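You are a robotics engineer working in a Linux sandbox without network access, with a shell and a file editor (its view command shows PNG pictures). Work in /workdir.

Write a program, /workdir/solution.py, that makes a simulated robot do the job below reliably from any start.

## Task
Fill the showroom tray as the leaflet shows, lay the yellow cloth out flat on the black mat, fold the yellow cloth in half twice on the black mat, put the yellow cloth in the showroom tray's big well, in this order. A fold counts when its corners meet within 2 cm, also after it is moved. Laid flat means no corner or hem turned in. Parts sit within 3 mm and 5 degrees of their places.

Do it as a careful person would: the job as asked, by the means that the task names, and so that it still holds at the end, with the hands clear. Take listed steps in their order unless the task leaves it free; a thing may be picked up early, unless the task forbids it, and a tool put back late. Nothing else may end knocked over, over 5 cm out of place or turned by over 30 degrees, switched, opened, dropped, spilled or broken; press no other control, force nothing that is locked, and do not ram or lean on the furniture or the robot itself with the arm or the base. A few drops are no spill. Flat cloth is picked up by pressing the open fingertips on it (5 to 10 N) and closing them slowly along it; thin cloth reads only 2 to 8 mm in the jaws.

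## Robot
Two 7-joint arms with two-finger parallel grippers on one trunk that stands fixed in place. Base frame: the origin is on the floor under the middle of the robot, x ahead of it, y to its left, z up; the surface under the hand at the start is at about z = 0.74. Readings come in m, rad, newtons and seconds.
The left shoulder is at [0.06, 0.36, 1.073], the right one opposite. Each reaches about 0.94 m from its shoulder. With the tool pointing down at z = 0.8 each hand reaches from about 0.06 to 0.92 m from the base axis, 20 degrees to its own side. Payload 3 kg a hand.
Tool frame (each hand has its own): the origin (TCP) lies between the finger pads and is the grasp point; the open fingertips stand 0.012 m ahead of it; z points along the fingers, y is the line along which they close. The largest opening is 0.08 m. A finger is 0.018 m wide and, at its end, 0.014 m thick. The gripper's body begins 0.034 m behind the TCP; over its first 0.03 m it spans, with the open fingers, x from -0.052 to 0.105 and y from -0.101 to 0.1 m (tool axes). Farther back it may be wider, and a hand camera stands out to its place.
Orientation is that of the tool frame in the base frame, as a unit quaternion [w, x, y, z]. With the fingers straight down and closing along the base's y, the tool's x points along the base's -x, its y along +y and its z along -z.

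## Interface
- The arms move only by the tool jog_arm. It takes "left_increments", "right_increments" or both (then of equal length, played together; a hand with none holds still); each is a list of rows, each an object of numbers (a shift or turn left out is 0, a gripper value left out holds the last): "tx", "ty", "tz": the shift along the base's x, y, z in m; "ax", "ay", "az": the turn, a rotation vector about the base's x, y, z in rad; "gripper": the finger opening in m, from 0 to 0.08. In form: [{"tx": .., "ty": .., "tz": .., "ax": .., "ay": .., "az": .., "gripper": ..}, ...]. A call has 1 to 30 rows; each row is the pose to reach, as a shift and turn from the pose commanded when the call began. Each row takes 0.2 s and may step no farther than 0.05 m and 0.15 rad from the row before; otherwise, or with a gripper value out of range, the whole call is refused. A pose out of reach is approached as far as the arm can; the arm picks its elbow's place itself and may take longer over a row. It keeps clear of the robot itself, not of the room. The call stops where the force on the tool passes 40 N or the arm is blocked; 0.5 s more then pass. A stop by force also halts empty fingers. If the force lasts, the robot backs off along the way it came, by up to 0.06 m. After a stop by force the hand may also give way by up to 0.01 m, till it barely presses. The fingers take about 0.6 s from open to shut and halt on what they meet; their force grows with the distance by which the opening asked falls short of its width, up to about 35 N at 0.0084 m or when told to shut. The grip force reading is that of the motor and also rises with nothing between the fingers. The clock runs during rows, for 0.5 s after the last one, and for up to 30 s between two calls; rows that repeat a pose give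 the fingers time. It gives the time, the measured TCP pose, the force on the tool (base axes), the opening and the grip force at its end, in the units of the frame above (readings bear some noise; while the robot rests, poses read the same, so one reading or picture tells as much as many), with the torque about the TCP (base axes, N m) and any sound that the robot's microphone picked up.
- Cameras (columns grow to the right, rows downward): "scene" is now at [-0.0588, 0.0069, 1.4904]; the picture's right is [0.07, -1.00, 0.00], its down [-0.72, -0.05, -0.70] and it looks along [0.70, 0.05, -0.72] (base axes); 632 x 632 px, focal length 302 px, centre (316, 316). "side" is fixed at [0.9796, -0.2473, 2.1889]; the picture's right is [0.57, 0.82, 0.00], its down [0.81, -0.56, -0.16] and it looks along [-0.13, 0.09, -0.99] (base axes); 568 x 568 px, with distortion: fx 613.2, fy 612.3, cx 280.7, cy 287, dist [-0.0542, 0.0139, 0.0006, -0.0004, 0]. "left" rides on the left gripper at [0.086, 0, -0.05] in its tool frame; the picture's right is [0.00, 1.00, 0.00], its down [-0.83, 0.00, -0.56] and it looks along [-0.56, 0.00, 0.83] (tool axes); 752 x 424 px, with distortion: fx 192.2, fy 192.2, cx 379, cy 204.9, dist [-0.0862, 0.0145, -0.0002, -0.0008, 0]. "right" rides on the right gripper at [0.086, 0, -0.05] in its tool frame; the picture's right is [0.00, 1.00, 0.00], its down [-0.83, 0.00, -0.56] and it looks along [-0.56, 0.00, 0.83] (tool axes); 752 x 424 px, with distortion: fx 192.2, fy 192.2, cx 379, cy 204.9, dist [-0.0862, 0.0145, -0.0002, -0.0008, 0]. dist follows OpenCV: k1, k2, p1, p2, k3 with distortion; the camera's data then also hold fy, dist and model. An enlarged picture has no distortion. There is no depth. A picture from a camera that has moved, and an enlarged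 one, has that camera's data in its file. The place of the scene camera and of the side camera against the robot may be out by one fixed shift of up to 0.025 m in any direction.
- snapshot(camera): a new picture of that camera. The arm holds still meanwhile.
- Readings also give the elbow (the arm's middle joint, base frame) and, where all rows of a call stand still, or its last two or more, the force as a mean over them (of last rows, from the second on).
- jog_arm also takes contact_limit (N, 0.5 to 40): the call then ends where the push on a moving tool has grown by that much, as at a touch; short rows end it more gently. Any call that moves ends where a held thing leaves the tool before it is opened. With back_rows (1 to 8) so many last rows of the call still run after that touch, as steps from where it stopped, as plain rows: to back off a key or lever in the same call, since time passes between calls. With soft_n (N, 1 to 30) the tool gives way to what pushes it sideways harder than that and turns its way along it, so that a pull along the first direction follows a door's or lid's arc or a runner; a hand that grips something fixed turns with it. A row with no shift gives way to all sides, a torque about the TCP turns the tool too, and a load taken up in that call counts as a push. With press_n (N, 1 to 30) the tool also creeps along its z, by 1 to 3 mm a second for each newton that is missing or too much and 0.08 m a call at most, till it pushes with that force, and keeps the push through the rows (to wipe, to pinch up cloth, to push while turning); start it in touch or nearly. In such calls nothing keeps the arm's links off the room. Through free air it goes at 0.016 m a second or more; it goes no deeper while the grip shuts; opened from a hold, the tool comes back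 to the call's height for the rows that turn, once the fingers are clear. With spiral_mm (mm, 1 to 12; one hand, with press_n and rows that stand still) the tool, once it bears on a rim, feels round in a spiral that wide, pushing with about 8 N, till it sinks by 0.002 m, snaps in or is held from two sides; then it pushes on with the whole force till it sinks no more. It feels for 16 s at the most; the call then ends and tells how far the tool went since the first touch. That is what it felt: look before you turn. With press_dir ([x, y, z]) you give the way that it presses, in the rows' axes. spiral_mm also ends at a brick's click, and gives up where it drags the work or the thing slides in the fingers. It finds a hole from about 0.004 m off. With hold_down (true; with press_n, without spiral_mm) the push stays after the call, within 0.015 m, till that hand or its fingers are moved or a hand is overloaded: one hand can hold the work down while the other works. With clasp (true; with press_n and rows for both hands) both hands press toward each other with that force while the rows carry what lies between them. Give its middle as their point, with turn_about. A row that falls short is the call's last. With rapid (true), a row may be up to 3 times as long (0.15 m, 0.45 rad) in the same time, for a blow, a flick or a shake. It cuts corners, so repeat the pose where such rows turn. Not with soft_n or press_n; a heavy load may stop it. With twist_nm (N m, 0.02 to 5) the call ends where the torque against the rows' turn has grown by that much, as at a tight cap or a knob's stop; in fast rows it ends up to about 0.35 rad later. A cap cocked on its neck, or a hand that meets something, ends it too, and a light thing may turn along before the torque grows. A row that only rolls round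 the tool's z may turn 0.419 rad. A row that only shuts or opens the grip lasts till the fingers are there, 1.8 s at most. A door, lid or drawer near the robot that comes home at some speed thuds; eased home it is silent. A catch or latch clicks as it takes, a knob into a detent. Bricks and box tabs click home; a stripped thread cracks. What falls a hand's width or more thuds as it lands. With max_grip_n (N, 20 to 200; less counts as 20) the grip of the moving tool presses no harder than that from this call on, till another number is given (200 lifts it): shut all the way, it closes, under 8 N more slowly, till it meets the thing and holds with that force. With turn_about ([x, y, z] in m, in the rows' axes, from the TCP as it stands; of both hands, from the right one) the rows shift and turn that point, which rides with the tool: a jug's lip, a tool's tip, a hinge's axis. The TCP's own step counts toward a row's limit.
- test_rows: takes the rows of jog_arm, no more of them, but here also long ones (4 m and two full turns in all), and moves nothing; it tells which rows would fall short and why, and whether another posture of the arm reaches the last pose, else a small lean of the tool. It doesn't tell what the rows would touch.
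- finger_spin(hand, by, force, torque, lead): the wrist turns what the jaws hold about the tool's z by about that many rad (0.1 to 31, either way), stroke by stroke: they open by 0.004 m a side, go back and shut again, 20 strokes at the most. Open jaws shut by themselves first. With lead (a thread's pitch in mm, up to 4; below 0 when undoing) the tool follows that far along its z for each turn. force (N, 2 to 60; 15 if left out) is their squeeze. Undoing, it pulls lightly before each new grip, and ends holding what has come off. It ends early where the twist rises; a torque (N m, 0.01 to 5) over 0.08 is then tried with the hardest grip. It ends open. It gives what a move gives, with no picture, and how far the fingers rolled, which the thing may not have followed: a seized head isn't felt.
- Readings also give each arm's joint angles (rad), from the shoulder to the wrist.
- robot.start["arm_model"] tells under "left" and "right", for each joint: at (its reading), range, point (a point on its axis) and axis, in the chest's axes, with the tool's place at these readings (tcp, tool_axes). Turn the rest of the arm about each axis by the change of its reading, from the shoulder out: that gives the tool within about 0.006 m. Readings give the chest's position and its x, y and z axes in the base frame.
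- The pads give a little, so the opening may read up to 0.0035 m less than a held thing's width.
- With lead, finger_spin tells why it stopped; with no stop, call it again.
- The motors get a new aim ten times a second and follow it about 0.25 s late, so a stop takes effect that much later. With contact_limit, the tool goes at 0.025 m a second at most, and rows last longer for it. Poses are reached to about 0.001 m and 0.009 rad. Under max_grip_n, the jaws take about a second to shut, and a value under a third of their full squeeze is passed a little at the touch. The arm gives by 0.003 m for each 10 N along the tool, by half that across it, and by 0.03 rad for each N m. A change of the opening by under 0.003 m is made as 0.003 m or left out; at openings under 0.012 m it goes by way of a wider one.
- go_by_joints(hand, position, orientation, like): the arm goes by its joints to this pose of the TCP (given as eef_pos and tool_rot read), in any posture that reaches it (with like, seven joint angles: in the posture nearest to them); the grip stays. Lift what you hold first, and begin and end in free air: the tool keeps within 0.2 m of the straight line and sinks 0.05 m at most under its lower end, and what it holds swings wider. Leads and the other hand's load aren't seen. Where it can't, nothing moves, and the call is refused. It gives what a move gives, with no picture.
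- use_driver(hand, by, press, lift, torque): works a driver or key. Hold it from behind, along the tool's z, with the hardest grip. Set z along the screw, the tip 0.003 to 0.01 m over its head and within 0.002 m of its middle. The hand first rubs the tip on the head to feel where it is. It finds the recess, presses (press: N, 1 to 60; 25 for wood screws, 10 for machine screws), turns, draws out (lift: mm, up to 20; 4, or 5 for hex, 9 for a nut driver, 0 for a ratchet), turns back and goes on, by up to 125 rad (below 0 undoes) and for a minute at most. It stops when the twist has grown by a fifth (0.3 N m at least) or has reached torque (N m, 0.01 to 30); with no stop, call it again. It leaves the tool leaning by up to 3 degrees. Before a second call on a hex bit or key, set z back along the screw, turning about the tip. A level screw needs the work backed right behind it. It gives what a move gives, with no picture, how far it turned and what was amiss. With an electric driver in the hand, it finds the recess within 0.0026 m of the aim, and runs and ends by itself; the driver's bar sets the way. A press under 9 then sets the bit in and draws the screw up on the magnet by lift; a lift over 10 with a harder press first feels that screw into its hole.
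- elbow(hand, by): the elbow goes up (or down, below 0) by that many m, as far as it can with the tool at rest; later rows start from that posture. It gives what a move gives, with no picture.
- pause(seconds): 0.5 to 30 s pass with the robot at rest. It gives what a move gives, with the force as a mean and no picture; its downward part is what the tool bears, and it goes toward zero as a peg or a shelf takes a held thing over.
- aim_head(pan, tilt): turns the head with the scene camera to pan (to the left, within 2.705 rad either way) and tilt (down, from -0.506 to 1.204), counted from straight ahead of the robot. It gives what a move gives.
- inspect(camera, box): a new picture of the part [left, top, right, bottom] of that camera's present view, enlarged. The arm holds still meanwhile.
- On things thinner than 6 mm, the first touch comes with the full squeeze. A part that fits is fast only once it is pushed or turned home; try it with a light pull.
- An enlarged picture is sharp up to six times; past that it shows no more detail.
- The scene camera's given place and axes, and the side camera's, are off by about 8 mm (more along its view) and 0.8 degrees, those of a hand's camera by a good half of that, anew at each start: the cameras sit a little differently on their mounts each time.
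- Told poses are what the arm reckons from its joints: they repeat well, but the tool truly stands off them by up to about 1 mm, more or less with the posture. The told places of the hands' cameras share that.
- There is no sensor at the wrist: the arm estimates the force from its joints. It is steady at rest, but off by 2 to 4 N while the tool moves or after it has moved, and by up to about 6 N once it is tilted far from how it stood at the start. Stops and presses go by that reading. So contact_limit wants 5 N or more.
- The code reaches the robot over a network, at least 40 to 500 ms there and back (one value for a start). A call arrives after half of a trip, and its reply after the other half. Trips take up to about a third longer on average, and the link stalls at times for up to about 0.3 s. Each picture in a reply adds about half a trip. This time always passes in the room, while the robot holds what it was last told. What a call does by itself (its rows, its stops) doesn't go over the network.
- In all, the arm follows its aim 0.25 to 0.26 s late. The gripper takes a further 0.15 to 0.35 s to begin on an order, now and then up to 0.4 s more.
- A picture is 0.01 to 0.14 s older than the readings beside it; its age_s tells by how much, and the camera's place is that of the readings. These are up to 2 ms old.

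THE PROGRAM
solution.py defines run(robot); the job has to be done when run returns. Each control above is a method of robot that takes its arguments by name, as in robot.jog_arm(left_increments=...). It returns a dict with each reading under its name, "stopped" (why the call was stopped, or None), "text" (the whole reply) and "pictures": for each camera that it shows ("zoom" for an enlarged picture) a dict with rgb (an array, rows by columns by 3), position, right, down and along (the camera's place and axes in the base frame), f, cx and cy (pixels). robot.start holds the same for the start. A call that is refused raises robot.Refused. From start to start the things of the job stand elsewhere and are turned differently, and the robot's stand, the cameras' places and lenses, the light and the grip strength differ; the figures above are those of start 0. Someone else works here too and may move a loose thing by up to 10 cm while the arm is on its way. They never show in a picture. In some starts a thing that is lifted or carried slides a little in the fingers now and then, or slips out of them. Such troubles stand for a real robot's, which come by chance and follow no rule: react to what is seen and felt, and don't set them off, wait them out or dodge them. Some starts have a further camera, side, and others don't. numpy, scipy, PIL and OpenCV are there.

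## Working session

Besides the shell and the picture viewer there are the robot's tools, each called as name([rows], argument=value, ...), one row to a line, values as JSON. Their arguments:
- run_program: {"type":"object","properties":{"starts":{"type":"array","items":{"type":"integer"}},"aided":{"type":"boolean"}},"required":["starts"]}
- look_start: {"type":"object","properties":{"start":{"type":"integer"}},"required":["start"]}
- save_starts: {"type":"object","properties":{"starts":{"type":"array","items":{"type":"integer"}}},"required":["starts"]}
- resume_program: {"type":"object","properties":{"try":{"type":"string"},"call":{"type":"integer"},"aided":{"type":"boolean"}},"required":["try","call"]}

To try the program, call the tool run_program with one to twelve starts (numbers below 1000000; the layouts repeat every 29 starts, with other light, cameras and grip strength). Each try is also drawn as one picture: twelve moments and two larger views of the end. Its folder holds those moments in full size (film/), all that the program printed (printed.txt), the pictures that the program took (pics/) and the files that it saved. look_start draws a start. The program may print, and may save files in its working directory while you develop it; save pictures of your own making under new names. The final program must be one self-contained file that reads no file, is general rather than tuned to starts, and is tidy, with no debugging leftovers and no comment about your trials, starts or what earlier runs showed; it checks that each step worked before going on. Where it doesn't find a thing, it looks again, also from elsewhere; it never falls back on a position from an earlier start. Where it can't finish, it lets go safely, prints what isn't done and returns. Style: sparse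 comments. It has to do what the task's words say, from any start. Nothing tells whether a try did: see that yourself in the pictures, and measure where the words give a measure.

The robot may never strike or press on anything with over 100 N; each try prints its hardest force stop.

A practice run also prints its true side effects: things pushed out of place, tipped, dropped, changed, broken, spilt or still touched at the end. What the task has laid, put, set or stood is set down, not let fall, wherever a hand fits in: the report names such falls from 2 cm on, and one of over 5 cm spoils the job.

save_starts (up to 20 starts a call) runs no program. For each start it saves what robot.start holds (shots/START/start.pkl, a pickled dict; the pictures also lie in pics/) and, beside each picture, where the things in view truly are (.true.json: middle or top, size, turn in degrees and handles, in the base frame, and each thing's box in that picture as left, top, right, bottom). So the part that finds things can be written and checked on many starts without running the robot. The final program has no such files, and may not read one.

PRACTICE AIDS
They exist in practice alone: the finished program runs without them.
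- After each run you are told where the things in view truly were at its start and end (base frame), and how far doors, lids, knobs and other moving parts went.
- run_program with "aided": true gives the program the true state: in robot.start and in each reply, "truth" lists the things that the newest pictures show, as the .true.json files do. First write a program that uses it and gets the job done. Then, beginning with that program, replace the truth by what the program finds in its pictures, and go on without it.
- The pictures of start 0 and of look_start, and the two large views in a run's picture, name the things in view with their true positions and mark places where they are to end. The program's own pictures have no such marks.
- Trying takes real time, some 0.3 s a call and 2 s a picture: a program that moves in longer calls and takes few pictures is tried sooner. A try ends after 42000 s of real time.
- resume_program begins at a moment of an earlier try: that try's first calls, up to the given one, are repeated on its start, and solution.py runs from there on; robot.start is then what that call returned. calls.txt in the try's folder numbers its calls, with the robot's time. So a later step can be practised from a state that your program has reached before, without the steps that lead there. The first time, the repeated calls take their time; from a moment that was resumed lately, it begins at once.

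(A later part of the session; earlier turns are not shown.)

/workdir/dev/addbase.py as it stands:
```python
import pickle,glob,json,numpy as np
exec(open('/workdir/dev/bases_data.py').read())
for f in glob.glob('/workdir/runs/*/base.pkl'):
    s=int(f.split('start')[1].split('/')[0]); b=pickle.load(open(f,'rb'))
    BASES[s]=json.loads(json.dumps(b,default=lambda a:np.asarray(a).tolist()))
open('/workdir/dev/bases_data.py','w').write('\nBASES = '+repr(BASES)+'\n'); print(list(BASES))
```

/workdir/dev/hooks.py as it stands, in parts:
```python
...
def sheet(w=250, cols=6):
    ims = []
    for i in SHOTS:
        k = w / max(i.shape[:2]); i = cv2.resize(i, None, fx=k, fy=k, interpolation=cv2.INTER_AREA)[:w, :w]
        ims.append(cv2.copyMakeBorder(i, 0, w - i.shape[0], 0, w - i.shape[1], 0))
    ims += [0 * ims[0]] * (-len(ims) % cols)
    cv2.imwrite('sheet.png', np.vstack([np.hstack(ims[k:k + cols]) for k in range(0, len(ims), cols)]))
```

run_program(starts=[179,181,182,183,184,185,186,187], aided=true)

```text
start 179: the program ran to its end; ended at 1733 s after 870 calls; force stops 0; side effects: none; picture: runs/106_start179/film.png
truly, at the start (base frame, m): small cleaner bottle middle [0.69, 0.039, 0.78], turned -2.0 degrees; round watch charger middle [0.572, -0.066, 0.746], turned 121.0 degrees; green watch head middle [0.74, -0.127, 0.745], turned -86.0 degrees; green strap pack middle [0.686, -0.083, 0.772], turned 87.0 degrees; round watch charger middle [0.682, -0.016, 0.746], turned 125.0 degrees; purple watch head middle [0.629, -0.125, 0.745], turned 177.0 degrees; purple strap pack middle [0.841, 0.002, 0.772], turned -88.0 degrees; round watch charger middle [0.62, 0.021, 0.746], turned -17.0 degrees; orange watch head middle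 [0.558, -0.137, 0.745], turned -86.0 degrees; orange strap pack middle [0.775, -0.001, 0.772], turned 31.0 degrees; round watch charger middle [0.559, 0.064, 0.746], turned -28.0 degrees; red watch head middle [0.876, -0.127, 0.745], turned 87.0 degrees; red strap pack middle [0.812, -0.113, 0.772], turned 106.0 degrees; yellow cloth middle [0.713, 0.288, 0.758], its own corners [[0.732, 0.367, 0.743], [0.719, 0.275, 0.743], [0.65, 0.158, 0.743], [0.661, 0.35, 0.755]], 30% lying open; black mat top [0.73, 0.29, 0.742], turned -90.0 degrees; showroom tray's big well top [0.638, -0.285, 0.748], turned -90.0 degrees
truly, at the end (base frame, m): small cleaner bottle middle [0.847, -0.426, 0.788], turned -2.0 degrees; round watch charger middle [0.848, -0.225, 0.754], turned 122.0 degrees; green watch head middle [0.769, -0.232, 0.753], turned -90.0 degrees; green strap pack middle [0.574, -0.421, 0.78], turned 90.0 degrees; round watch charger middle [0.848, -0.376, 0.754], turned 125.0 degrees; purple watch head middle [0.77, -0.295, 0.753], turned -90.0 degrees; purple strap pack middle [0.618, -0.421, 0.78], turned -90.0 degrees; round watch charger middle [0.849, -0.275, 0.754], turned -33.0 degrees; orange watch head middle [0.77, -0.356, 0.753], turned -90.0 degrees; orange strap pack middle [0.662, -0.421, 0.78], turned 90.0 degrees; round watch charger middle [0.848, -0.326, 0.754], turned -37.0 degrees; red watch head middle [0.77, -0.418, 0.753], turned -90.0 degrees; red strap pack middle [0.706, -0.421, 0.78], turned 90.0 degrees; yellow cloth middle [0.635, -0.296, 0.753], its own corners [[0.697, -0.227, 0.749], [0.693, -0.234, 0.755], [0.698, -0.232, 0.756], [0.698, -0.238, 0.749]], 26% lying open; black mat top [0.73, 0.29, 0.742], turned -90.0 degrees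; showroom tray's big well top [0.638, -0.285, 0.748], turned -90.0 degrees
[11]

start 181: the program ran to its end; ended at 870 s after 451 calls; force stops 0; side effects: none; picture: runs/106_start181/film.png
truly, at the start (base frame, m): small cleaner bottle middle [0.604, -0.153, 0.78], turned 39.0 degrees; round watch charger middle [0.762, -0.116, 0.746], turned -78.0 degrees; green watch head middle [0.767, -0.26, 0.745], turned -89.0 degrees; green strap pack middle [0.923, -0.236, 0.772], turned -151.0 degrees; round watch charger middle [0.612, -0.092, 0.746], turned -167.0 degrees; purple watch head middle [0.706, -0.119, 0.745], turned 89.0 degrees; purple strap pack middle [0.673, -0.178, 0.772], turned -157.0 degrees; round watch charger middle [0.819, -0.017, 0.746], turned -28.0 degrees; orange watch head middle [0.836, -0.225, 0.745], turned -8.0 degrees; orange strap pack middle [0.741, -0.035, 0.772], turned -70.0 degrees; round watch charger middle [0.829, -0.147, 0.746], turned -154.0 degrees; red watch head middle [0.621, -0.254, 0.745], turned -96.0 degrees; red strap pack middle [0.741, -0.182, 0.772], turned -101.0 degrees; yellow cloth middle [0.75, 0.19, 0.763], its own corners [[0.782, 0.283, 0.743], [0.75, 0.196, 0.744], [0.662, 0.105, 0.743], [0.665, 0.169, 0.755]], 23% lying open; black mat top [0.78, 0.19, 0.742], turned -90.0 degrees; showroom tray's big well top [0.688, -0.385, 0.748], turned -90.0 degrees
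truly, at the end (base frame, m): small cleaner bottle middle [0.897, -0.525, 0.788], turned 54.0 degrees; round watch charger middle [0.898, -0.425, 0.754], turned 87.0 degrees; green watch head middle [0.82, -0.332, 0.753], turned -90.0 degrees; green strap pack middle [0.624, -0.52, 0.78], turned -91.0 degrees; round watch charger middle [0.898, -0.326, 0.754], turned -92.0 degrees; purple watch head middle [0.82, -0.395, 0.753], turned -91.0 degrees; purple strap pack middle [0.668, -0.52, 0.78], turned -90.0 degrees; round watch charger middle [0.898, -0.475, 0.754], turned -73.0 degrees; orange watch head middle [0.82, -0.457, 0.753], turned -89.0 degrees; orange strap pack middle [0.712, -0.52, 0.78], turned -90.0 degrees; round watch charger middle [0.898, -0.375, 0.754], turned -169.0 degrees; red watch head middle [0.821, -0.519, 0.753], turned -90.0 degrees; red strap pack middle [0.756, -0.52, 0.78], turned -90.0 degrees; yellow cloth middle [0.694, -0.39, 0.752], its own corners [[0.761, -0.321, 0.749], [0.767, -0.337, 0.749], [0.752, -0.325, 0.753], [0.753, -0.33, 0.753]], 27% lying open; black mat top [0.78, 0.19, 0.742], turned -90.0 degrees; showroom tray's big well top [0.688, -0.385, 0.748], turned -90.0 degrees
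[20]

start 182: the program ran to its end; ended at 1714 s after 794 calls; force stops 0; side effects: none; picture: runs/106_start182/film.png
truly, at the start (base frame, m): small cleaner bottle middle [0.724, -0.179, 0.78], turned 157.0 degrees; round watch charger middle [0.813, -0.094, 0.746], turned -17.0 degrees; green watch head middle [0.745, -0.253, 0.745], turned -81.0 degrees; green strap pack middle [0.585, -0.066, 0.772], turned -159.0 degrees; round watch charger middle [0.824, -0.174, 0.746], turned 167.0 degrees; purple watch head middle [0.735, -0.107, 0.745], turned 72.0 degrees; purple strap pack middle [0.552, -0.17, 0.772], turned 172.0 degrees; round watch charger middle [0.779, -0.034, 0.746], turned 32.0 degrees; orange watch head middle [0.553, -0.239, 0.745], turned 109.0 degrees; orange strap pack middle [0.525, -0.041, 0.772], turned 93.0 degrees; round watch charger middle [0.625, -0.157, 0.746], turned 159.0 degrees; red watch head middle [0.644, -0.247, 0.745], turned -153.0 degrees; red strap pack middle [0.696, -0.013, 0.772], turned 151.0 degrees; yellow cloth middle [0.673, 0.205, 0.76], its own corners [[0.641, 0.293, 0.743], [0.652, 0.21, 0.743], [0.705, 0.072, 0.743], [0.593, 0.205, 0.753]], 28% lying open; black mat top [0.73, 0.19, 0.742], turned -90.0 degrees; showroom tray's big well top [0.638, -0.385, 0.748], turned -90.0 degrees
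truly, at the end (base frame, m): small cleaner bottle middle [0.848, -0.524, 0.788], turned 156.0 degrees; round watch charger middle [0.848, -0.374, 0.754], turned -62.0 degrees; green watch head middle [0.77, -0.331, 0.753], turned -90.0 degrees; green strap pack middle [0.574, -0.52, 0.78], turned -90.0 degrees; round watch charger middle [0.849, -0.325, 0.754], turned 167.0 degrees; purple watch head middle [0.771, -0.393, 0.753], turned -90.0 degrees; purple strap pack middle [0.618, -0.52, 0.78], turned 90.0 degrees; round watch charger middle [0.848, -0.475, 0.754], turned -133.0 degrees; orange watch head middle [0.77, -0.456, 0.753], turned -90.0 degrees; orange strap pack middle [0.662, -0.52, 0.78], turned 90.0 degrees; round watch charger middle [0.848, -0.424, 0.754], turned -52.0 degrees; red watch head middle [0.77, -0.518, 0.753], turned -89.0 degrees; red strap pack middle [0.706, -0.521, 0.78], turned 90.0 degrees; yellow cloth middle [0.639, -0.392, 0.754], its own corners [[0.697, -0.324, 0.749], [0.702, -0.331, 0.752], [0.704, -0.33, 0.755], [0.69, -0.346, 0.748]], 25% lying open; black mat top [0.73, 0.19, 0.742], turned -90.0 degrees; showroom tray's big well top [0.638, -0.385, 0.748], turned -90.0 degrees
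[23]

start 183: the program ran to its end; ended at 1261 s after 540 calls; force stops 0; side effects: none; picture: runs/106_start183/film.png
truly, at the start (base frame, m): small cleaner bottle middle [0.73, -0.048, 0.78], turned -48.0 degrees; round watch charger middle [0.648, -0.053, 0.746], turned 93.0 degrees; green watch head middle [0.708, -0.19, 0.745], turned -86.0 degrees; green strap pack middle [0.847, -0.052, 0.772], turned -18.0 degrees; round watch charger middle [0.608, -0.191, 0.746], turned 22.0 degrees; purple watch head middle [0.811, -0.186, 0.745], turned 3.0 degrees; purple strap pack middle [0.695, 0.028, 0.772], turned -106.0 degrees; round watch charger middle [0.636, -0.11, 0.746], turned 170.0 degrees; orange watch head middle [0.758, -0.118, 0.745], turned -154.0 degrees; orange strap pack middle [0.759, -0.207, 0.772], turned -94.0 degrees; round watch charger middle [0.572, -0.1, 0.746], turned 0.0 degrees; red watch head middle [0.854, -0.114, 0.745], turned 129.0 degrees; red strap pack middle [0.594, 0.017, 0.772], turned -64.0 degrees; yellow cloth middle [0.724, 0.243, 0.76], its own corners [[0.724, 0.34, 0.743], [0.71, 0.249, 0.743], [0.711, 0.106, 0.743], [0.654, 0.266, 0.744]], 28% lying open; black mat top [0.73, 0.24, 0.742], turned -90.0 degrees; showroom tray's big well top [0.638, -0.335, 0.748], turned -90.0 degrees
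truly, at the end (base frame, m): small cleaner bottle middle [0.848, -0.476, 0.788], turned -49.0 degrees; round watch charger middle [0.847, -0.425, 0.754], turned 3.0 degrees; green watch head middle [0.771, -0.282, 0.753], turned -90.0 degrees; green strap pack middle [0.574, -0.47, 0.78], turned 90.0 degrees; round watch charger middle [0.848, -0.275, 0.754], turned 22.0 degrees; purple watch head middle [0.77, -0.343, 0.753], turned -90.0 degrees; purple strap pack middle [0.618, -0.47, 0.78], turned -90.0 degrees; round watch charger middle [0.848, -0.375, 0.754], turned -85.0 degrees; orange watch head middle [0.771, -0.406, 0.753], turned -90.0 degrees; orange strap pack middle [0.662, -0.47, 0.78], turned -90.0 degrees; round watch charger middle [0.848, -0.325, 0.754], turned 30.0 degrees; red watch head middle [0.769, -0.468, 0.753], turned -90.0 degrees; red strap pack middle [0.706, -0.471, 0.78], turned -90.0 degrees; yellow cloth middle [0.641, -0.349, 0.755], its own corners [[0.691, -0.279, 0.752], [0.699, -0.29, 0.752], [0.703, -0.286, 0.754], [0.696, -0.29, 0.749]], 24% lying open; black mat top [0.73, 0.24, 0.742], turned -90.0 degrees; showroom tray's big well top [0.638, -0.335, 0.748], turned -90.0 degrees
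[14]

start 184: the program ran to its end; ended at 1329 s after 628 calls; force stops 0; side effects: none; picture: runs/106_start184/film.png
truly, at the start (base frame, m): small cleaner bottle middle [0.573, 0.038, 0.78], turned 170.0 degrees; round watch charger middle [0.85, 0.075, 0.746], turned 47.0 degrees; green watch head middle [0.738, -0.096, 0.745], turned -82.0 degrees; green strap pack middle [0.642, -0.073, 0.772], turned 72.0 degrees; round watch charger middle [0.75, -0.023, 0.746], turned 80.0 degrees; purple watch head middle [0.761, 0.103, 0.745], turned 130.0 degrees; purple strap pack middle [0.56, 0.111, 0.772], turned -86.0 degrees; round watch charger middle [0.856, -0.106, 0.746], turned 33.0 degrees; orange watch head middle [0.554, -0.018, 0.745], turned -90.0 degrees; orange strap pack middle [0.845, -0.04, 0.772], turned -91.0 degrees; round watch charger middle [0.664, -0.014, 0.746], turned -95.0 degrees; red watch head middle [0.691, 0.103, 0.745], turned -147.0 degrees; red strap pack middle [0.684, 0.042, 0.772], turned 39.0 degrees; yellow cloth middle [0.777, 0.354, 0.765], its own corners [[0.808, 0.446, 0.743], [0.766, 0.363, 0.743], [0.708, 0.252, 0.743], [0.719, 0.4, 0.745]], 25% lying open; black mat top [0.73, 0.34, 0.742], turned -90.0 degrees; showroom tray's big well top [0.638, -0.235, 0.748], turned -90.0 degrees
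truly, at the end (base frame, m): small cleaner bottle middle [0.847, -0.375, 0.788], turned 170.0 degrees; round watch charger middle [0.848, -0.324, 0.754], turned -33.0 degrees; green watch head middle [0.77, -0.182, 0.753], turned -90.0 degrees; green strap pack middle [0.574, -0.37, 0.78], turned 89.0 degrees; round watch charger middle [0.848, -0.176, 0.754], turned -55.0 degrees; purple watch head middle [0.77, -0.244, 0.753], turned -90.0 degrees; purple strap pack middle [0.618, -0.371, 0.78], turned -90.0 degrees; round watch charger middle [0.849, -0.225, 0.754], turned 4.0 degrees; orange watch head middle [0.77, -0.306, 0.753], turned -90.0 degrees; orange strap pack middle [0.662, -0.37, 0.78], turned -91.0 degrees; round watch charger middle [0.849, -0.275, 0.754], turned 115.0 degrees; red watch head middle [0.77, -0.369, 0.753], turned -90.0 degrees; red strap pack middle [0.706, -0.371, 0.78], turned -90.0 degrees; yellow cloth middle [0.641, -0.241, 0.754], its own corners [[0.703, -0.171, 0.75], [0.691, -0.169, 0.756], [0.699, -0.172, 0.756], [0.703, -0.176, 0.749]], 26% lying open; black mat top [0.73, 0.34, 0.742], turned -90.0 degrees; showroom tray's big well top [0.638, -0.235, 0.748], turned -90.0 degrees
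[16]

start 185: the program ran to its end; ended at 738 s after 384 calls; force stops 0; side effects: none; picture: runs/106_start185/film.png
truly, at the start (base frame, m): small cleaner bottle middle [0.755, -0.072, 0.78], turned 15.0 degrees; round watch charger middle [0.652, -0.127, 0.746], turned -147.0 degrees; green watch head middle [0.679, -0.202, 0.745], turned -105.0 degrees; green strap pack middle [0.595, -0.06, 0.772], turned 173.0 degrees; round watch charger middle [0.847, -0.204, 0.746], turned 52.0 degrees; purple watch head middle [0.848, -0.031, 0.745], turned -30.0 degrees; purple strap pack middle [0.683, 0.022, 0.772], turned -103.0 degrees; round watch charger middle [0.667, -0.052, 0.746], turned -122.0 degrees; orange watch head middle [0.596, -0.201, 0.745], turned -43.0 degrees; orange strap pack middle [0.821, -0.129, 0.772], turned -135.0 degrees; round watch charger middle [0.736, 0.004, 0.746], turned -23.0 degrees; red watch head middle [0.596, 0.019, 0.745], turned 115.0 degrees; red strap pack middle [0.881, -0.145, 0.772], turned 171.0 degrees; yellow cloth middle [0.765, 0.223, 0.76], its own corners [[0.766, 0.321, 0.743], [0.743, 0.246, 0.743], [0.748, 0.087, 0.743], [0.702, 0.25, 0.746]], 27% lying open; black mat top [0.73, 0.24, 0.742], turned -90.0 degrees; showroom tray's big well top [0.638, -0.335, 0.748], turned -90.0 degrees
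truly, at the end (base frame, m): small cleaner bottle middle [0.639, -0.28, 0.788], turned 15.0 degrees; round watch charger middle [0.848, -0.276, 0.754], turned 18.0 degrees; green watch head middle [0.771, -0.282, 0.753], turned -90.0 degrees; green strap pack middle [0.583, -0.334, 0.78], turned -87.0 degrees; round watch charger middle [0.848, -0.326, 0.754], turned -83.0 degrees; purple watch head middle [0.713, -0.025, 0.745], turned 0.0 degrees; purple strap pack middle [0.682, -0.388, 0.759], turned -88.0 degrees; round watch charger middle [0.847, -0.425, 0.754], turned -107.0 degrees; orange watch head middle [0.771, -0.406, 0.753], turned -90.0 degrees; orange strap pack middle [0.639, -0.335, 0.78], turned 60.0 degrees; round watch charger middle [0.848, -0.376, 0.754], turned -38.0 degrees; red watch head middle [0.77, -0.469, 0.753], turned -90.0 degrees; red strap pack middle [0.583, -0.279, 0.78], turned 120.0 degrees; yellow cloth middle [0.765, 0.223, 0.76], its own corners [[0.766, 0.321, 0.743], [0.743, 0.246, 0.743], [0.748, 0.087, 0.743], [0.702, 0.25, 0.746]], 27% lying open; black mat top [0.73, 0.24, 0.742], turned -90.0 degrees; showroom tray's big well top [0.638, -0.335, 0.748], turned -90.0 degrees
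Trouble('no way to get at the purple watch head')

start 186: the program ran to its end; ended at 1453 s after 638 calls; force stops 0; side effects: none; picture: runs/106_start186/film.png
truly, at the start (base frame, m): small cleaner bottle middle [0.675, -0.047, 0.78], turned -23.0 degrees; round watch charger middle [0.564, -0.108, 0.746], turned 147.0 degrees; green watch head middle [0.689, -0.187, 0.745], turned -74.0 degrees; green strap pack middle [0.779, 0.038, 0.772], turned 165.0 degrees; round watch charger middle [0.561, -0.201, 0.746], turned -45.0 degrees; purple watch head middle [0.692, -0.124, 0.745], turned -135.0 degrees; purple strap pack middle [0.887, -0.051, 0.772], turned 115.0 degrees; round watch charger middle [0.859, -0.161, 0.746], turned -10.0 degrees; orange watch head middle [0.598, -0.045, 0.745], turned -88.0 degrees; orange strap pack middle [0.768, -0.112, 0.772], turned -32.0 degrees; round watch charger middle [0.786, -0.031, 0.746], turned 142.0 degrees; red watch head middle [0.617, -0.193, 0.745], turned -6.0 degrees; red strap pack middle [0.694, 0.007, 0.772], turned 11.0 degrees; yellow cloth middle [0.765, 0.223, 0.76], its own corners [[0.764, 0.312, 0.743], [0.74, 0.228, 0.745], [0.705, 0.127, 0.743], [0.696, 0.256, 0.745]], 27% lying open; black mat top [0.73, 0.24, 0.742], turned -90.0 degrees; showroom tray's big well top [0.638, -0.335, 0.748], turned -90.0 degrees
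truly, at the end (base frame, m): small cleaner bottle middle [0.848, -0.474, 0.788], turned -23.0 degrees; round watch charger middle [0.849, -0.275, 0.754], turned 147.0 degrees; green watch head middle [0.771, -0.282, 0.753], turned -90.0 degrees; green strap pack middle [0.574, -0.47, 0.78], turned -91.0 degrees; round watch charger middle [0.848, -0.325, 0.754], turned -45.0 degrees; purple watch head middle [0.771, -0.345, 0.753], turned -90.0 degrees; purple strap pack middle [0.618, -0.47, 0.78], turned -90.0 degrees; round watch charger middle [0.848, -0.376, 0.754], turned -69.0 degrees; orange watch head middle [0.77, -0.406, 0.753], turned -90.0 degrees; orange strap pack middle [0.662, -0.471, 0.78], turned -90.0 degrees; round watch charger middle [0.848, -0.425, 0.754], turned 112.0 degrees; red watch head middle [0.769, -0.469, 0.753], turned -90.0 degrees; red strap pack middle [0.706, -0.47, 0.78], turned 89.0 degrees; yellow cloth middle [0.65, -0.335, 0.758], its own corners [[0.671, -0.249, 0.753], [0.685, -0.266, 0.755], [0.689, -0.279, 0.761], [0.681, -0.249, 0.759]], 24% lying open; black mat top [0.73, 0.24, 0.742], turned -90.0 degrees; showroom tray's big well top [0.638, -0.335, 0.748], turned -90.0 degrees
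[36]

start 187: the program ran to its end; ended at 1646 s after 778 calls; force stops 0; side effects: none; picture: runs/106_start187/film.png
truly, at the start (base frame, m): small cleaner bottle middle [0.728, -0.032, 0.78], turned 70.0 degrees; round watch charger middle [0.652, 0.029, 0.746], turned 143.0 degrees; green watch head middle [0.772, -0.157, 0.745], turned -107.0 degrees; green strap pack middle [0.622, -0.032, 0.772], turned -97.0 degrees; round watch charger middle [0.702, -0.098, 0.746], turned -140.0 degrees; purple watch head middle [0.859, -0.155, 0.745], turned -162.0 degrees; purple strap pack middle [0.55, -0.029, 0.772], turned -80.0 degrees; round watch charger middle [0.6, -0.19, 0.746], turned 139.0 degrees; orange watch head middle [0.83, -0.012, 0.745], turned 32.0 degrees; orange strap pack middle [0.844, -0.074, 0.772], turned -45.0 degrees; round watch charger middle [0.622, -0.125, 0.746], turned 53.0 degrees; red watch head middle [0.695, -0.198, 0.745], turned -59.0 degrees; red strap pack middle [0.557, -0.1, 0.772], turned 92.0 degrees; yellow cloth middle [0.744, 0.268, 0.759], its own corners [[0.758, 0.366, 0.743], [0.746, 0.276, 0.742], [0.699, 0.153, 0.743], [0.683, 0.314, 0.746]], 27% lying open; black mat top [0.73, 0.24, 0.742], turned -90.0 degrees; showroom tray's big well top [0.638, -0.335, 0.748], turned -90.0 degrees
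truly, at the end (base frame, m): small cleaner bottle middle [0.848, -0.475, 0.788], turned 70.0 degrees; round watch charger middle [0.848, -0.375, 0.754], turned -172.0 degrees; green watch head middle [0.77, -0.281, 0.753], turned -90.0 degrees; green strap pack middle [0.574, -0.469, 0.78], turned -90.0 degrees; round watch charger middle [0.847, -0.324, 0.754], turned 55.0 degrees; purple watch head middle [0.77, -0.344, 0.753], turned -90.0 degrees; purple strap pack middle [0.618, -0.47, 0.78], turned -90.0 degrees; round watch charger middle [0.848, -0.275, 0.754], turned 154.0 degrees; orange watch head middle [0.77, -0.406, 0.753], turned -90.0 degrees; orange strap pack middle [0.661, -0.47, 0.78], turned 90.0 degrees; round watch charger middle [0.848, -0.424, 0.754], turned -142.0 degrees; red watch head middle [0.77, -0.468, 0.753], turned -90.0 degrees; red strap pack middle [0.706, -0.47, 0.78], turned 90.0 degrees; yellow cloth middle [0.643, -0.34, 0.752], its own corners [[0.708, -0.273, 0.749], [0.705, -0.275, 0.751], [0.701, -0.273, 0.756], [0.703, -0.277, 0.756]], 27% lying open; black mat top [0.73, 0.24, 0.742], turned -90.0 degrees; showroom tray's big well top [0.638, -0.335, 0.748], turned -90.0 degrees
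[10]
```

```bash
cd /workdir; python3 dev/addbase.py >/dev/null; python3 dev/s.py 106; python3 dev/lay.py 106; grep -v -e 'as much as' -e lowered -e 'hand: shift' runs/106_start185/log.txt | tail -n 32 | cut -c1-190; cat dev/cu.py
```

```text
== 106_start179 18 moves 491 TRAY FILLED
33% 82% 80% move 104% move 105% Fonce@631 Fagain [747: 679,229 gap 14] shove [776: 572,250 gap 17] stow [836: 652,-315 gap 15] fetch 63% 47% 76% 75% 73% move 91% 83% 74% move 94% LOST 33% 37% 62% 68% 80% move 102% Fonce@1514 Fagain [1630: 673,238 gap 18] shove [1657: 574,257 gap 17] stow [1717: 634,-298 gap 11]
== 106_start181 17 moves 510 TRAY FILLED
24% 56% 81% move 103% Fonce@637 Fagain [766: 720,135 gap 18] shove [786: 621,160 gap 18] stow [851: 691,-392 gap 20]
== 106_start182 14 moves 483 TRAY FILLED
30% 65% 50% 72% move 97% 85% 76% 80% move 104% 92% 77% move 104% 93% 80% move 105% 93% 80% move 104% 93% 103% 95% 81% move 106% Fonce@1477 Fagain [1607: 668,124 gap 28] shove [1628: 574,149 gap 26] stow [1695: 637,-394 gap 23]
== 106_start183 17 moves 662 TRAY FILLED
32% 60% 72% move 102% 92% 81% move 105% Fonce@966 Fagain [1113: 669,171 gap 16] shove [1136: 575,199 gap 15] shove [1159: 571,199 gap 15] stow [1237: 635,-353 gap 14]
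== 106_start184 19 moves 614 TRAY FILLED
31% move 34% 58% 61% move 102% move 104% Fonce@821 move 104% Fonce@849 <[883.8] right the arm is stretched; short by 0.014 m and 0.0> <[917.8] right the arm would meet the robot's body; short by > <[920.2] right the arm would meet the robot's body; short by > <[930.0] right the arm would meet the robot's body; short by > <[932.5] right the arm would meet the robot's body; short by > 50% move 51% 82% move 105% Fonce@1056 move 104% Fonce@1084 Fagain [1214: 668,278 gap 16] shove [1244: 568,303 gap 17] stow [1310: 641,-243 gap 16]
== 106_start185 22 moves 
LOST <[310.4] right joint 5> LOST <[488.4] right joint 5> LOST raise Trouble(f'no way to get at the {goals[0]}') <run_path>.Trouble: no way to get at the purple watch head
== 106_start186 21 moves 657 TRAY FILLED
31% move 32% 59% 52% 76% 78% move 103% 93% 80% move 105% Fonce@1118 Fagain [1269: 671,171 gap 18] shove [1290: 587,185 gap 29] shove <[1303.1] left joint 6> [1310: 564,189 gap 31] shove <[1320.6] left joint 6> [1328: 563,189 gap 30] shove [1355: 545,192 gap 31] stow [1432: 649,-335 gap 36]
== 106_start187 16 moves 488 TRAY FILLED
31% move 34% 49% 65% 76% move 105% Fonce@713 Fagain [844: 660,164 gap 14] shove [862: 580,180 gap 15] shove [878: 572,183 gap 19] move 25% 59% 54% 56% 54% 66% 80% move 103% 93% 82% move 106% Fonce@1384 Fagain [1511: 660,165 gap 10] shove [1531: 575,178 gap 8] shove [1546: 571,179 gap 10] shove [1561: 560,181 gap 14] stow [1628: 639,-339 gap 10]

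179 | 747 -4,-5,10 -2,0,6 5,0,1 2,0,1 | 776 -1,-6,5 -1,-1,1 5,0,-8 0,2,-9 | 836 0,4,7 -2,0,8 2,0,12 -1,-8,13 
179 | 1630 -8,11,10 2,-3,7 -2,0,3 2,0,2 | 1657 -4,6,6 3,-4,0 -1,0,-5 1,0,-8 | 1717 -3,-3,7 3,4,7 -3,2,13 1,0,14 
181 | 766 -6,9,7 6,-3,7 -2,1,1 1,-5,1 | 786 -4,9,4 8,-3,2 -1,1,-4 1,-2,-6 | 851 0,-13,7 7,1,7 -4,0,11 -1,5,11 
182 | 1607 -24,7,10 0,-3,8 0,3,4 1,1,1 | 1628 -21,2,8 1,-8,3 0,1,-3 0,2,-7 | 1695 -17,-4,6 2,6,7 1,-2,10 3,-2,13 
183 | 1113 -7,3,7 -1,-11,8 -2,0,4 2,0,3 | 1136 -5,1,3 0,-12,2 -2,0,-2 2,0,-5 | 1159 -4,1,3 0,-12,2 -2,0,-3 2,0,-6 | 1237 -2,0,7 2,10,10 0,-2,10 5,-2,12 
184 | 1214 -3,6,6 0,1,3 -2,-7,1 2,-2,1 | 1244 1,4,-4 2,0,-10 -4,-8,-14 0,0,-16 | 1310 -2,-4,7 1,-1,8 -4,9,14 -1,1,14 
186 | 1269 -4,0,10 0,-14,7 -2,1,4 3,2,1 | 1290 0,-1,-1 1,-18,-3 0,1,-2 0,9,-1 | 1310 0,-3,-4 1,-19,-7 0,3,-6 -2,11,-7 | 1328 0,-2,-4 1,-19,-7 0,2,-7 -1,10,-8 | 1355 1,-4,-33 -3,-17,-36 -1,4,-31 -5,12,-30 | 1432 6,5,17 2,14,11 -6,-5,13 -17,-14,19 
187 | 844 0,8,4 5,-4,2 -1,0,2 1,0,1 | 862 3,0,0 4,-10,-3 -4,0,-1 -3,2,-2 | 878 4,-1,-5 4,-10,-7 -4,1,-4 -4,6,-4 
187 | 1511 -2,1,10 0,2,7 1,0,2 2,-1,1 | 1531 0,-2,4 0,0,4 0,0,-3 0,0,-3 | 1546 1,-4,3 0,0,2 0,0,-6 0,0,-6 | 1561 2,-5,-9 2,0,-11 -2,0,-20 -2,2,-20 | 1628 3,-2,7 0,-1,9 -1,2,14 -2,-1,14 
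518 MOVE right orange watch head [ 0.5479 -0.1702] yaw 0.6 pitch 0.0 0.0 -> [ 0.7693 -0.406   0.7648 -0.0036]
544   down: [0.5 0.4] err [-1.2  0.1  0.1] yaw -1 tilt 0/0 s0.69 true-goal [ 1.7  0.  -0.1] -90.0
544 MOVE right green watch head [ 0.6793 -0.2011] yaw -1.8 pitch 0.0 0.0 -> [ 0.7697 -0.282   0.7648 -1.5744]
566   down: [0.2 0.3] err [-1.   0.1  0.1] yaw 0 tilt 0/0 s0.83 true-goal [ 1.3  0.  -0.1] -90.0
566 MOVE right red watch head [0.5952 0.019 ] yaw -4.3 pitch 0.0 0.0 -> [ 0.7691 -0.468   0.7648 -1.5744]
596   down: [0.6 0.4] err [-0.6  0.5  0.1] yaw 0 tilt 0/0 s0.79 true-goal [ 0.9 -1.  -0.1] -90.0
596 MOVE right bottle [ 0.7551 -0.0728] yaw -4.5 pitch 0.0 0.0 -> [ 0.6378 -0.2795  0.8206 -4.4506]
622   down: [0.8 0. ] err [-0.6 -0.1 -0.4] yaw 0 tilt 0/0 s0.61 true-goal [ 1.2 -0.5  0.4] 15.0
624 MOVE left purple watch head [ 0.8493 -0.0316] yaw -0.5 pitch 0.65 0.65 -> [ 0.7103 -0.0242  0.7598  0.    ]
   [643.9] stopped in row 3 (left hand): the held thing left the tool; the commanded pose is now the measured one
648   down: [0.5 0.1] err [0.3 1.3 0.1] yaw -0 tilt 0/0 s0.87 true-goal [-0.4 -0.8 -0.1] 0.0
652 MOVE right purple watch head [ 0.7143 -0.0237] yaw -1.6 pitch 0.0 0.0 -> [ 0.7695 -0.344   0.7648 -3.1452]
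   [670.7] stopped in row 5 (right hand): the held thing left the tool; the commanded pose is now the measured one
671   carry failed purple watch head 0.024 stopped in row 5 (right hand): the held thing left the tool; the commanded pose is now the measured one
679 MOVE right orange strap pack [ 0.8204 -0.1303] yaw -0.8 pitch 0.35 0.35 -> [ 0.6376 -0.3345  0.7996 -3.6652]
708   down: [1.4 0.1] err [-0.5 -0.6 -0.4] yaw -0 tilt 0/0 s0.84 true-goal [ 1.4 -0.5  0.4] 60.0
708 MOVE right red strap pack [ 0.881  -0.1467] yaw -0.1 pitch 0.5 0.5 -> [ 0.5828 -0.2793  0.7996 -1.0472]
737   down: [0.3 0.6] err [-0.3 -0.6 -0.4] yaw -1 tilt 0/0 s0.84 true-goal [0.2 0.3 0.4] 120.0
Traceback (most recent call last):
  File "solution.py", line 2389, in guarded
    end = job(robot)
  File "solution.py", line 2480, in job
    rig = Rig(robot); room = Room(rig); fill_tray(room); LIMIT[0] = 70
                                        ~~~~~~~~~^^^^^^
  File "solution.py", line 2285, in fill_tray
    Filler(room).fill()
    ~~~~~~~~~~~~~~~~~^^
  File "solution.py", line 1617, in fill
    move = self.next_move(goals)
  File "solution.py", line 1604, in next_move
    raise Trouble(f'no way to get at the {goals[0]}')
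<run_path>.Trouble: no way to get at the purple watch head
# cu.py BATCH view-index : close-ups of the corner in the well
exec(open('/workdir/dev/off.py').read())
ims = []; W = int(os.environ.get('W', 260))
for r in sorted(glob.glob('/workdir/runs/%s_*' % sys.argv[1])):
    V, cams = views_of(r.split('/')[-1]); last = -99; k = 0
    for tag, v in V:
        if not tag.startswith('closeups'): continue
        t = float(tag.split('@')[1]); k = 0 if t > last + 60 else k + 1; last = t
        if k != int(sys.argv[2]): continue
        own = np.array([x for x in v.things if 'cloth' in x['name']][0]['own_corners'])
        px = v.project(own); c = px.mean(0); h = 0.03 * v.focal[0] / norm(v.eye - own.mean(0)); s = W / (2 * h)
        im = cv2.warpAffine(v.rgb[..., ::-1], np.array([[s, 0, W / 2 - s * c[0]], [0, s, W / 2 - s * c[1]]]), (W, W))
        for p in px: cv2.circle(im, tuple(int(x) for x in (p - c) * s + W / 2), 2, (255, 0, 0), -1)
        cv2.putText(im, '%s %.0f g%.0f' % (r[-3:], t, 1000 * max(norm(a - b) for a in own for b in own)), (3, 14), 0, 0.5, (0, 0, 255), 1); ims.append(im)
mont(ims, '/workdir/tmp/m1.png', 6, W)
```

```bash
cd /workdir && python3 dev/cu.py '10[16]' 0; grep -e 'LOOK f0 10' runs/106_*/log.txt | cut -c15-130 | sed 's,/log.txt,,; s/LOOK f0//'
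```

```text
179:613  104% at [699 247] sides [272 266 275 264] diag [374 387] dent 0 bulge 8 short 7 | open 0.98 
179:631  105% at [703 264] sides [265 275 273 268] diag [375 389] dent 2 bulge 9 short 6 | open 0.97 
179:1514  102% at [696 269] sides [269 269 270 267] diag [392 368] dent 7 bulge 7 short 8 | open 0.94
181:637  103% at [747 162] sides [265 269 272 268] diag [385 374] dent 1 bulge 9 short 6 | open 0.96 
182:864  104% at [698 168] sides [275 273 263 269] diag [390 374] dent 4 bulge 10 short 9 | open 0.96
182:994  104% at [699 154] sides [274 276 257 266] diag [373 385] dent 2 bulge 11 short 9 | open 0.97
182:1120  105% at [700 163] sides [274 271 262 272] diag [389 374] dent 1 bulge 13 short 10 | open 0.
182:1242  104% at [697 154] sides [274 273 254 267] diag [370 385] dent 1 bulge 12 short 10 | open 0.
182:1350  103% at [684  25] sides [272 270 263 272] diag [390 371] dent 4 bulge 11 short 12 | open 0.
182:1477  106% at [699 161] sides [272 272 261 272] diag [388 374] dent 0 bulge 11 short 6 | open 0.9
183:828  102% at [697 187] sides [269 262 268 269] diag [372 383] dent 6 bulge 9 short 10 | open 0.96
183:966  105% at [701 210] sides [272 269 276 267] diag [387 379] dent 2 bulge 6 short 4 | open 0.98 
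184:802  102% at [696 291] sides [270 270 263 265] diag [374 380] dent 1 bulge 9 short 6 | open 0.96 
184:821  104% at [714 323] sides [271 276 262 272] diag [380 385] dent 1 bulge 8 short 4 | open 0.98 
184:849  104% at [674 306] sides [268 268 267 270] diag [377 382] dent 0 bulge 11 short 3 | open 0.98
184:1056  105% at [698 307] sides [270 273 274 266] diag [387 379] dent 0 bulge 8 short 4 | open 0.96
184:1084  104% at [673 307] sides [272 271 271 262] diag [385 376] dent 2 bulge 9 short 6 | open 0.99
186:980  103% at [699 197] sides [264 269 264 266] diag [369 383] dent 7 bulge 12 short 11 | open 0.9
186:1118  105% at [698 216] sides [270 272 275 269] diag [389 379] dent 1 bulge 6 short 4 | open 0.98
187:713  105% at [698 208] sides [262 269 275 268] diag [384 375] dent -0 bulge 8 short 5 | open 0.99
187:1261  103% at [696 216] sides [272 271 259 261] diag [376 375] dent 1 bulge 13 short 9 | open 0.9
187:1384  106% at [696 207] sides [275 270 266 271] diag [379 387] dent 0 bulge 8 short 5 | open 0.98
```

View /workdir/tmp/m1.png

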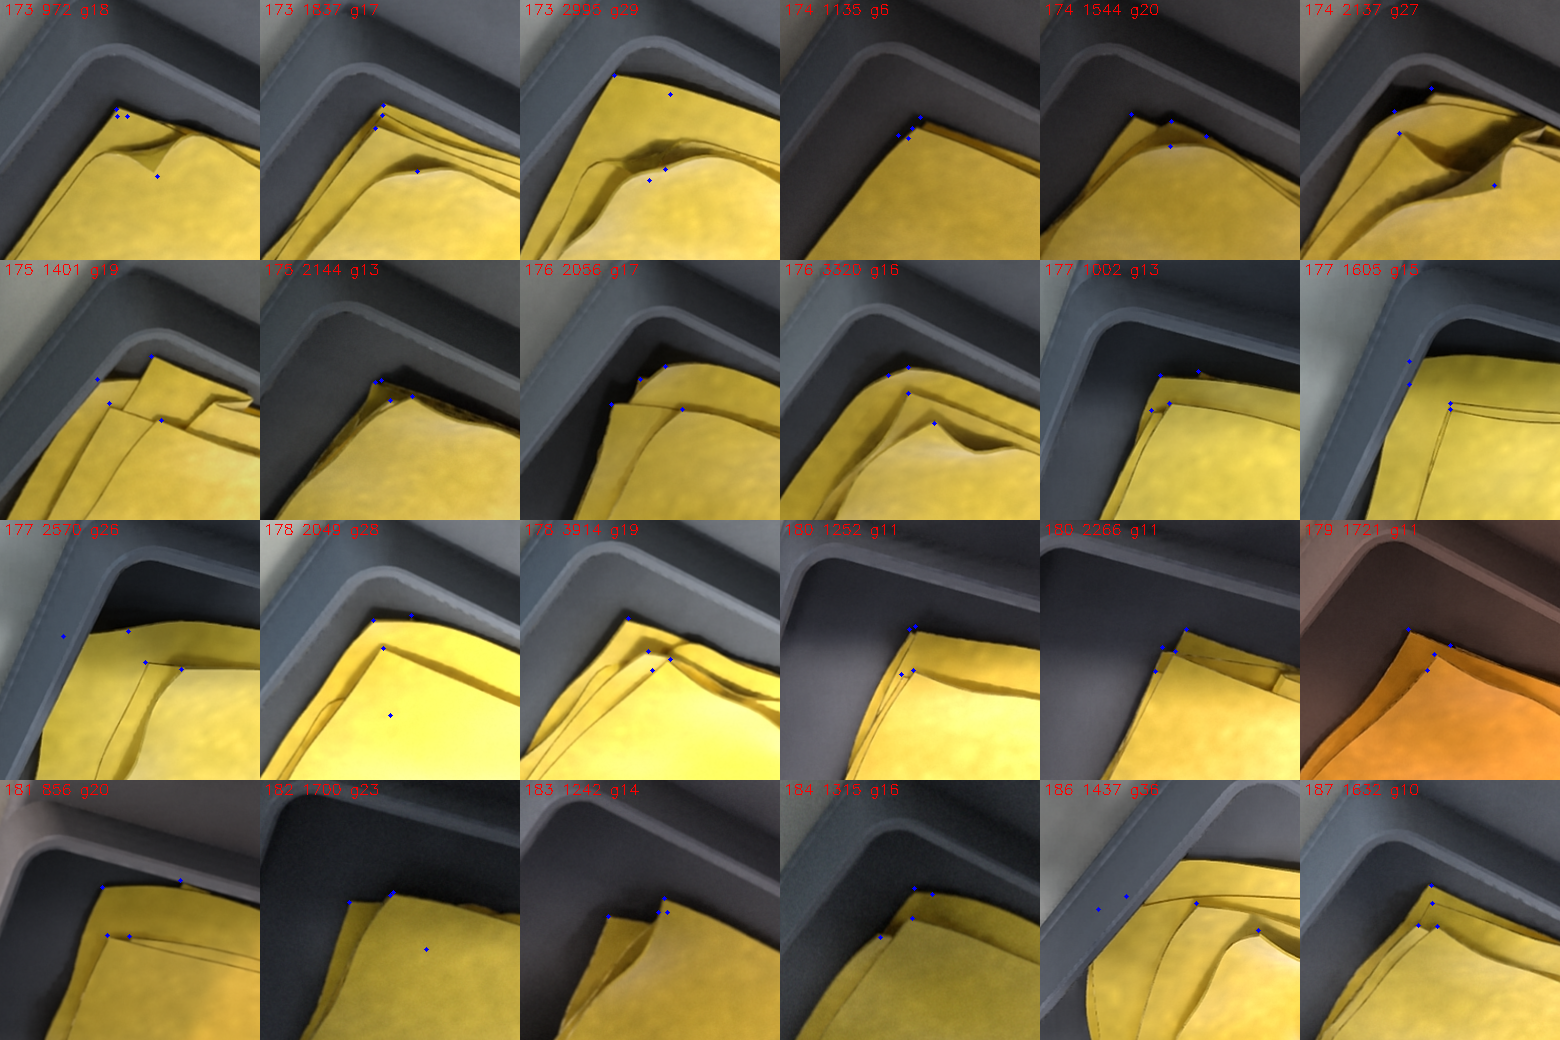

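```bash
cd /workdir && cat dev/pick.py; python3 - <<'E'
import cv2
for s in (179,182,184,186,187):
    im=cv2.imread(f'/workdir/runs/106_start{s}/sheet.png'); n=sum(im[r:r+250,c:c+250].any() for r in range(0,im.shape[0],250) for c in range(0,1500,250)); print(s,n)
E
grep -A22 'fold_again' runs/106_start186/log.txt | cut -c1-260 | grep -v pinched; grep -e 'LOOK f2' runs/106_start187/log.txt runs/106_start179/log.txt | cut -c15-125; sed -n '/^849 LOOK/,/^9[0-9][0-9] LOOK/p' runs/106_start184/log.txt | cut -c1-330
```

```text
# pick.py BATCH start:t,t start:t ... : rectified top views at these times
exec(open('/workdir/dev/off.py').read())
import re
ims = []; H = float(os.environ.get('H', 0.13)); W = int(os.environ.get('W', 300))
for a in sys.argv[2:]:
    s, ts = a.split(':'); run = '%s_start%s' % (sys.argv[1], s); V, cams = views_of(run); log = open('/workdir/runs/%s/log.txt' % run).read()
    for t in ts.split(','):
        tag, v = min(((tag, v) for tag, v in V if tag.startswith('view_of')), key=lambda x: abs(float(x[0].split('@')[1]) - float(t)))
        m = min(re.findall(r'(\d+) LOOK f\d \d+% at \[\s*(-?\d+)\s+(-?\d+)\]', log), key=lambda m: abs(float(m[0]) - float(t))); c = np.array([float(m[1]), float(m[2])]) / 1000
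        g = mesh(c - H, c + H, 2 * H / W)[::-1, ::-1]
        im = sample(v.rgb, v.project(np.dstack([g, np.full(g.shape[:2], 0.746)])))[..., ::-1].copy()
        f = lambda p: (int((c[1] + H - p[1]) / (2 * H / W)), int((c[0] + H - p[0]) / (2 * H / W)))
        cl = [x for x in (v.things or []) if 'cloth' in x['name']]
        for p in (cl[0]['own_corners'] if cl else []): cv2.circle(im, f(p), 3, (255, 0, 0), 1)
        cv2.putText(im, s + ' ' + t, (3, 14), 0, 0.5, (0, 0, 255), 1); ims.append(im)
mont(ims, '/workdir/tmp/m1.png', int(os.environ.get('C', 5)), W)
179 44
182 45
184 23
186 25
187 42
1220  > fold_again [-0.062 -0.034] [ 0.707 -0.707]
    corner [632. 262.] expected [629. 257.] [[676, 119, 888], [588, 138, 748], [582, 136, 743], [679, 114, 884]]
    corner [579. 141.] expected [585. 130.] [[676, 119, 888], [588, 138, 748], [582, 136, 743], [679, 114, 884]]
1236   turn -0.382067725655211 [-0.0624 -0.0344]
1269 LOOK f2 27% at [671 171] sides [136 137 126 139] diag [184 197] dent 1 bulge 9 short 184 | open 0.25 gaps [17  6 12 16 18  7] top 0.78 [[580, 152, 749], [587, 137, 746], [582, 135, 743], [589, 139, 752]]
1269  > shove
1290 LOOK f2 23% at [587 185] sides [128 142 107 123] diag [173 180] dent 7 bulge 13 short 203 | open 0.21 gaps [21  8 12 17 29  4] top 0.782 [[502, 171, 739], [510, 152, 740], [514, 145, 741], [510, 156, 741]]
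1290  > shove
   [1303.1] left hand out of reach, approached as far as the arm can: row 13 (row 13: joint 6 at its end (1 is at the shoulder); short by 0.006 m and 0.0 rad)
1310 LOOK f2 23% at [564 189] sides [129 141 105 122] diag [172 178] dent 6 bulge 14 short 306 | open 0.22 gaps [23  9 15 17 31  7] top 0.781 [[479, 177, 735], [488, 156, 736], [493, 149, 735], [486, 162, 738]]
1310  > shove
   [1320.6] left hand out of reach, approached as far as the arm can: row 8 (row 8: joint 6 at its end (1 is at the shoulder); short by 0.004 m and 0.0 rad)
1328 LOOK f2 23% at [563 189] sides [131 141 103 121] diag [172 178] dent 6 bulge 15 short 307 | open 0.21 gaps [22  9 14 17 30  6] top 0.782 [[479, 177, 735], [487, 157, 735], [492, 150, 734], [486, 162, 738]]
1328  > shove
1355 LOOK f2 22% at [545 192] sides [107 142 103 128] diag [165 177] dent 0 bulge 14 short 202 | open 0.21 gaps [22  9 18 14 31  9] top 0.78 [[476, 182, 706], [482, 161, 711], [489, 155, 712], [477, 168, 709]]
1355  > stow [0.469 0.146]
1355   stow [0.4961 0.1617] [-0.8513  0.2737  0.    ]
1432 LOOK f2 25% at [ 649 -335] sides [129 131 137 107] diag [181 175] dent 2 bulge 14 short 305 | open 0.24 gaps [22 15 31 12 36 18] top 0.782 [[671, -249, 753], [685, -266, 755], [689, -279, 761], [681, -249, 759]]
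187/log.txt:844 LOOK f2 28% at [660 164] sides [141 143 132 138] diag [193 198] dent 0 bulge 8 short 184 | open
187/log.txt:862 LOOK f2 25% at [580 180] sides [146 138 101 134] diag [177 188] dent 7 bulge 11 short 192 | ope
187/log.txt:878 LOOK f2 25% at [572 183] sides [146 142  98 131] diag [177 186] dent 8 bulge 15 short 212 | ope
187/log.txt:1511 LOOK f2 28% at [660 165] sides [139 140 137 138] diag [193 198] dent 0 bulge 9 short 186 | ope
187/log.txt:1531 LOOK f2 26% at [575 178] sides [123 140 131 136] diag [187 188] dent 0 bulge 7 short 191 | ope
187/log.txt:1546 LOOK f2 26% at [571 179] sides [125 141 128 136] diag [187 187] dent 0 bulge 8 short 190 | ope
187/log.txt:1561 LOOK f2 26% at [560 181] sides [123 142 130 132] diag [186 187] dent 0 bulge 8 short 190 | ope
187/log.txt:1628 LOOK f2 27% at [ 639 -339] sides [139 133 142 126] diag [189 193] dent 1 bulge 8 short 187 | o
179/log.txt:747 LOOK f2 28% at [679 229] sides [141 141 126 138] diag [186 200] dent 0 bulge 7 short 297 | open
179/log.txt:776 LOOK f2 26% at [572 250] sides [133 143 122 135] diag [182 195] dent 1 bulge 6 short 186 | open
179/log.txt:836 LOOK f2 23% at [ 652 -315] sides [141 138  93 122] diag [177 169] dent 2 bulge 12 short 205 | o
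179/log.txt:1630 LOOK f2 29% at [673 238] sides [145 143 135 138] diag [196 200] dent 3 bulge 7 short 301 | ope
179/log.txt:1657 LOOK f2 27% at [574 257] sides [139 144 131 135] diag [192 195] dent 1 bulge 6 short 185 | ope
179/log.txt:1717 LOOK f2 27% at [ 634 -298] sides [138 141 136 127] diag [188 194] dent 1 bulge 9 short 187 | o
849 LOOK f0 104% at [674 306] sides [268 268 267 270] diag [377 382] dent 0 bulge 11 short 3 | open 0.98 gaps [271 272 270 265 383 378] top 0.752
849  > fold_once
   [870.6] stopped in row 2 (left hand): the held thing left the tool; the commanded pose is now the measured one
    pinched 0.0019 0.0019 | 4:4.9/0.5 4:5.4/0.2 4:3.9/0.3 6:6.7/0.4,5.0/0.6
   [883.8] right hand out of reach, approached as far as the arm can: row 3 (row 3: the arm is stretched; short by 0.014 m and 0.0 rad)
    corner [467. 156.] expected [467. 156.] [[484, 170, 704], [650, -29, 744], [656, -32, 743], [497, 164, 696]]
   [917.8] right hand out of reach, approached as far as the arm can: row 23 (row 23: the arm would meet the robot's body; short by 0.021 m and 0.0 rad)
   [920.2] right hand out of reach, approached as far as the arm can: row 1 (row 1: the arm would meet the robot's body; short by 0.02 m and 0.017 rad)
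    corner [449. 147.] expected [449. 147.] [[483, 170, 704], [650, -29, 744], [656, -32, 743], [497, 165, 696]]
   [930.0] right hand out of reach, approached as far as the arm can: row 8 (row 8: the arm would meet the robot's body; short by 0.021 m and 0.0 rad)
   [932.5] right hand out of reach, approached as far as the arm can: row 1 (row 1: the arm would meet the robot's body; short by 0.02 m and 0.0 rad)
956 LOOK f0 50% at [606 111] sides [134 271 114 263] diag [299 289] dent 6 bulge 25 short 133 | open 0.49 gaps [261   7 256  17 267 250] top 0.755
```

```bash
cd /workdir && H=0.16 W=256 C=6 python3 dev/pick.py 106 186:1269,1290,1355 187:844,862,878 179:776,836 184:956 181:766,786,851 182:640,864,994,1120,1477,1607; sed -n '/^821 LOOK/,/^849 LOOK/p' runs/106_start184/log.txt | cut -c1-130
```

```text
821 LOOK f0 104% at [714 323] sides [271 276 262 272] diag [380 385] dent 1 bulge 8 short 4 | open 0.98 gaps [269 269 275 263 383 
821  > fold_once
821  > move [-0.041 -0.015]
849 LOOK f0 104% at [674 306] sides [268 268 267 270] diag [377 382] dent 0 bulge 11 short 3 | open 0.98 gaps [271 272 270 265 383
```

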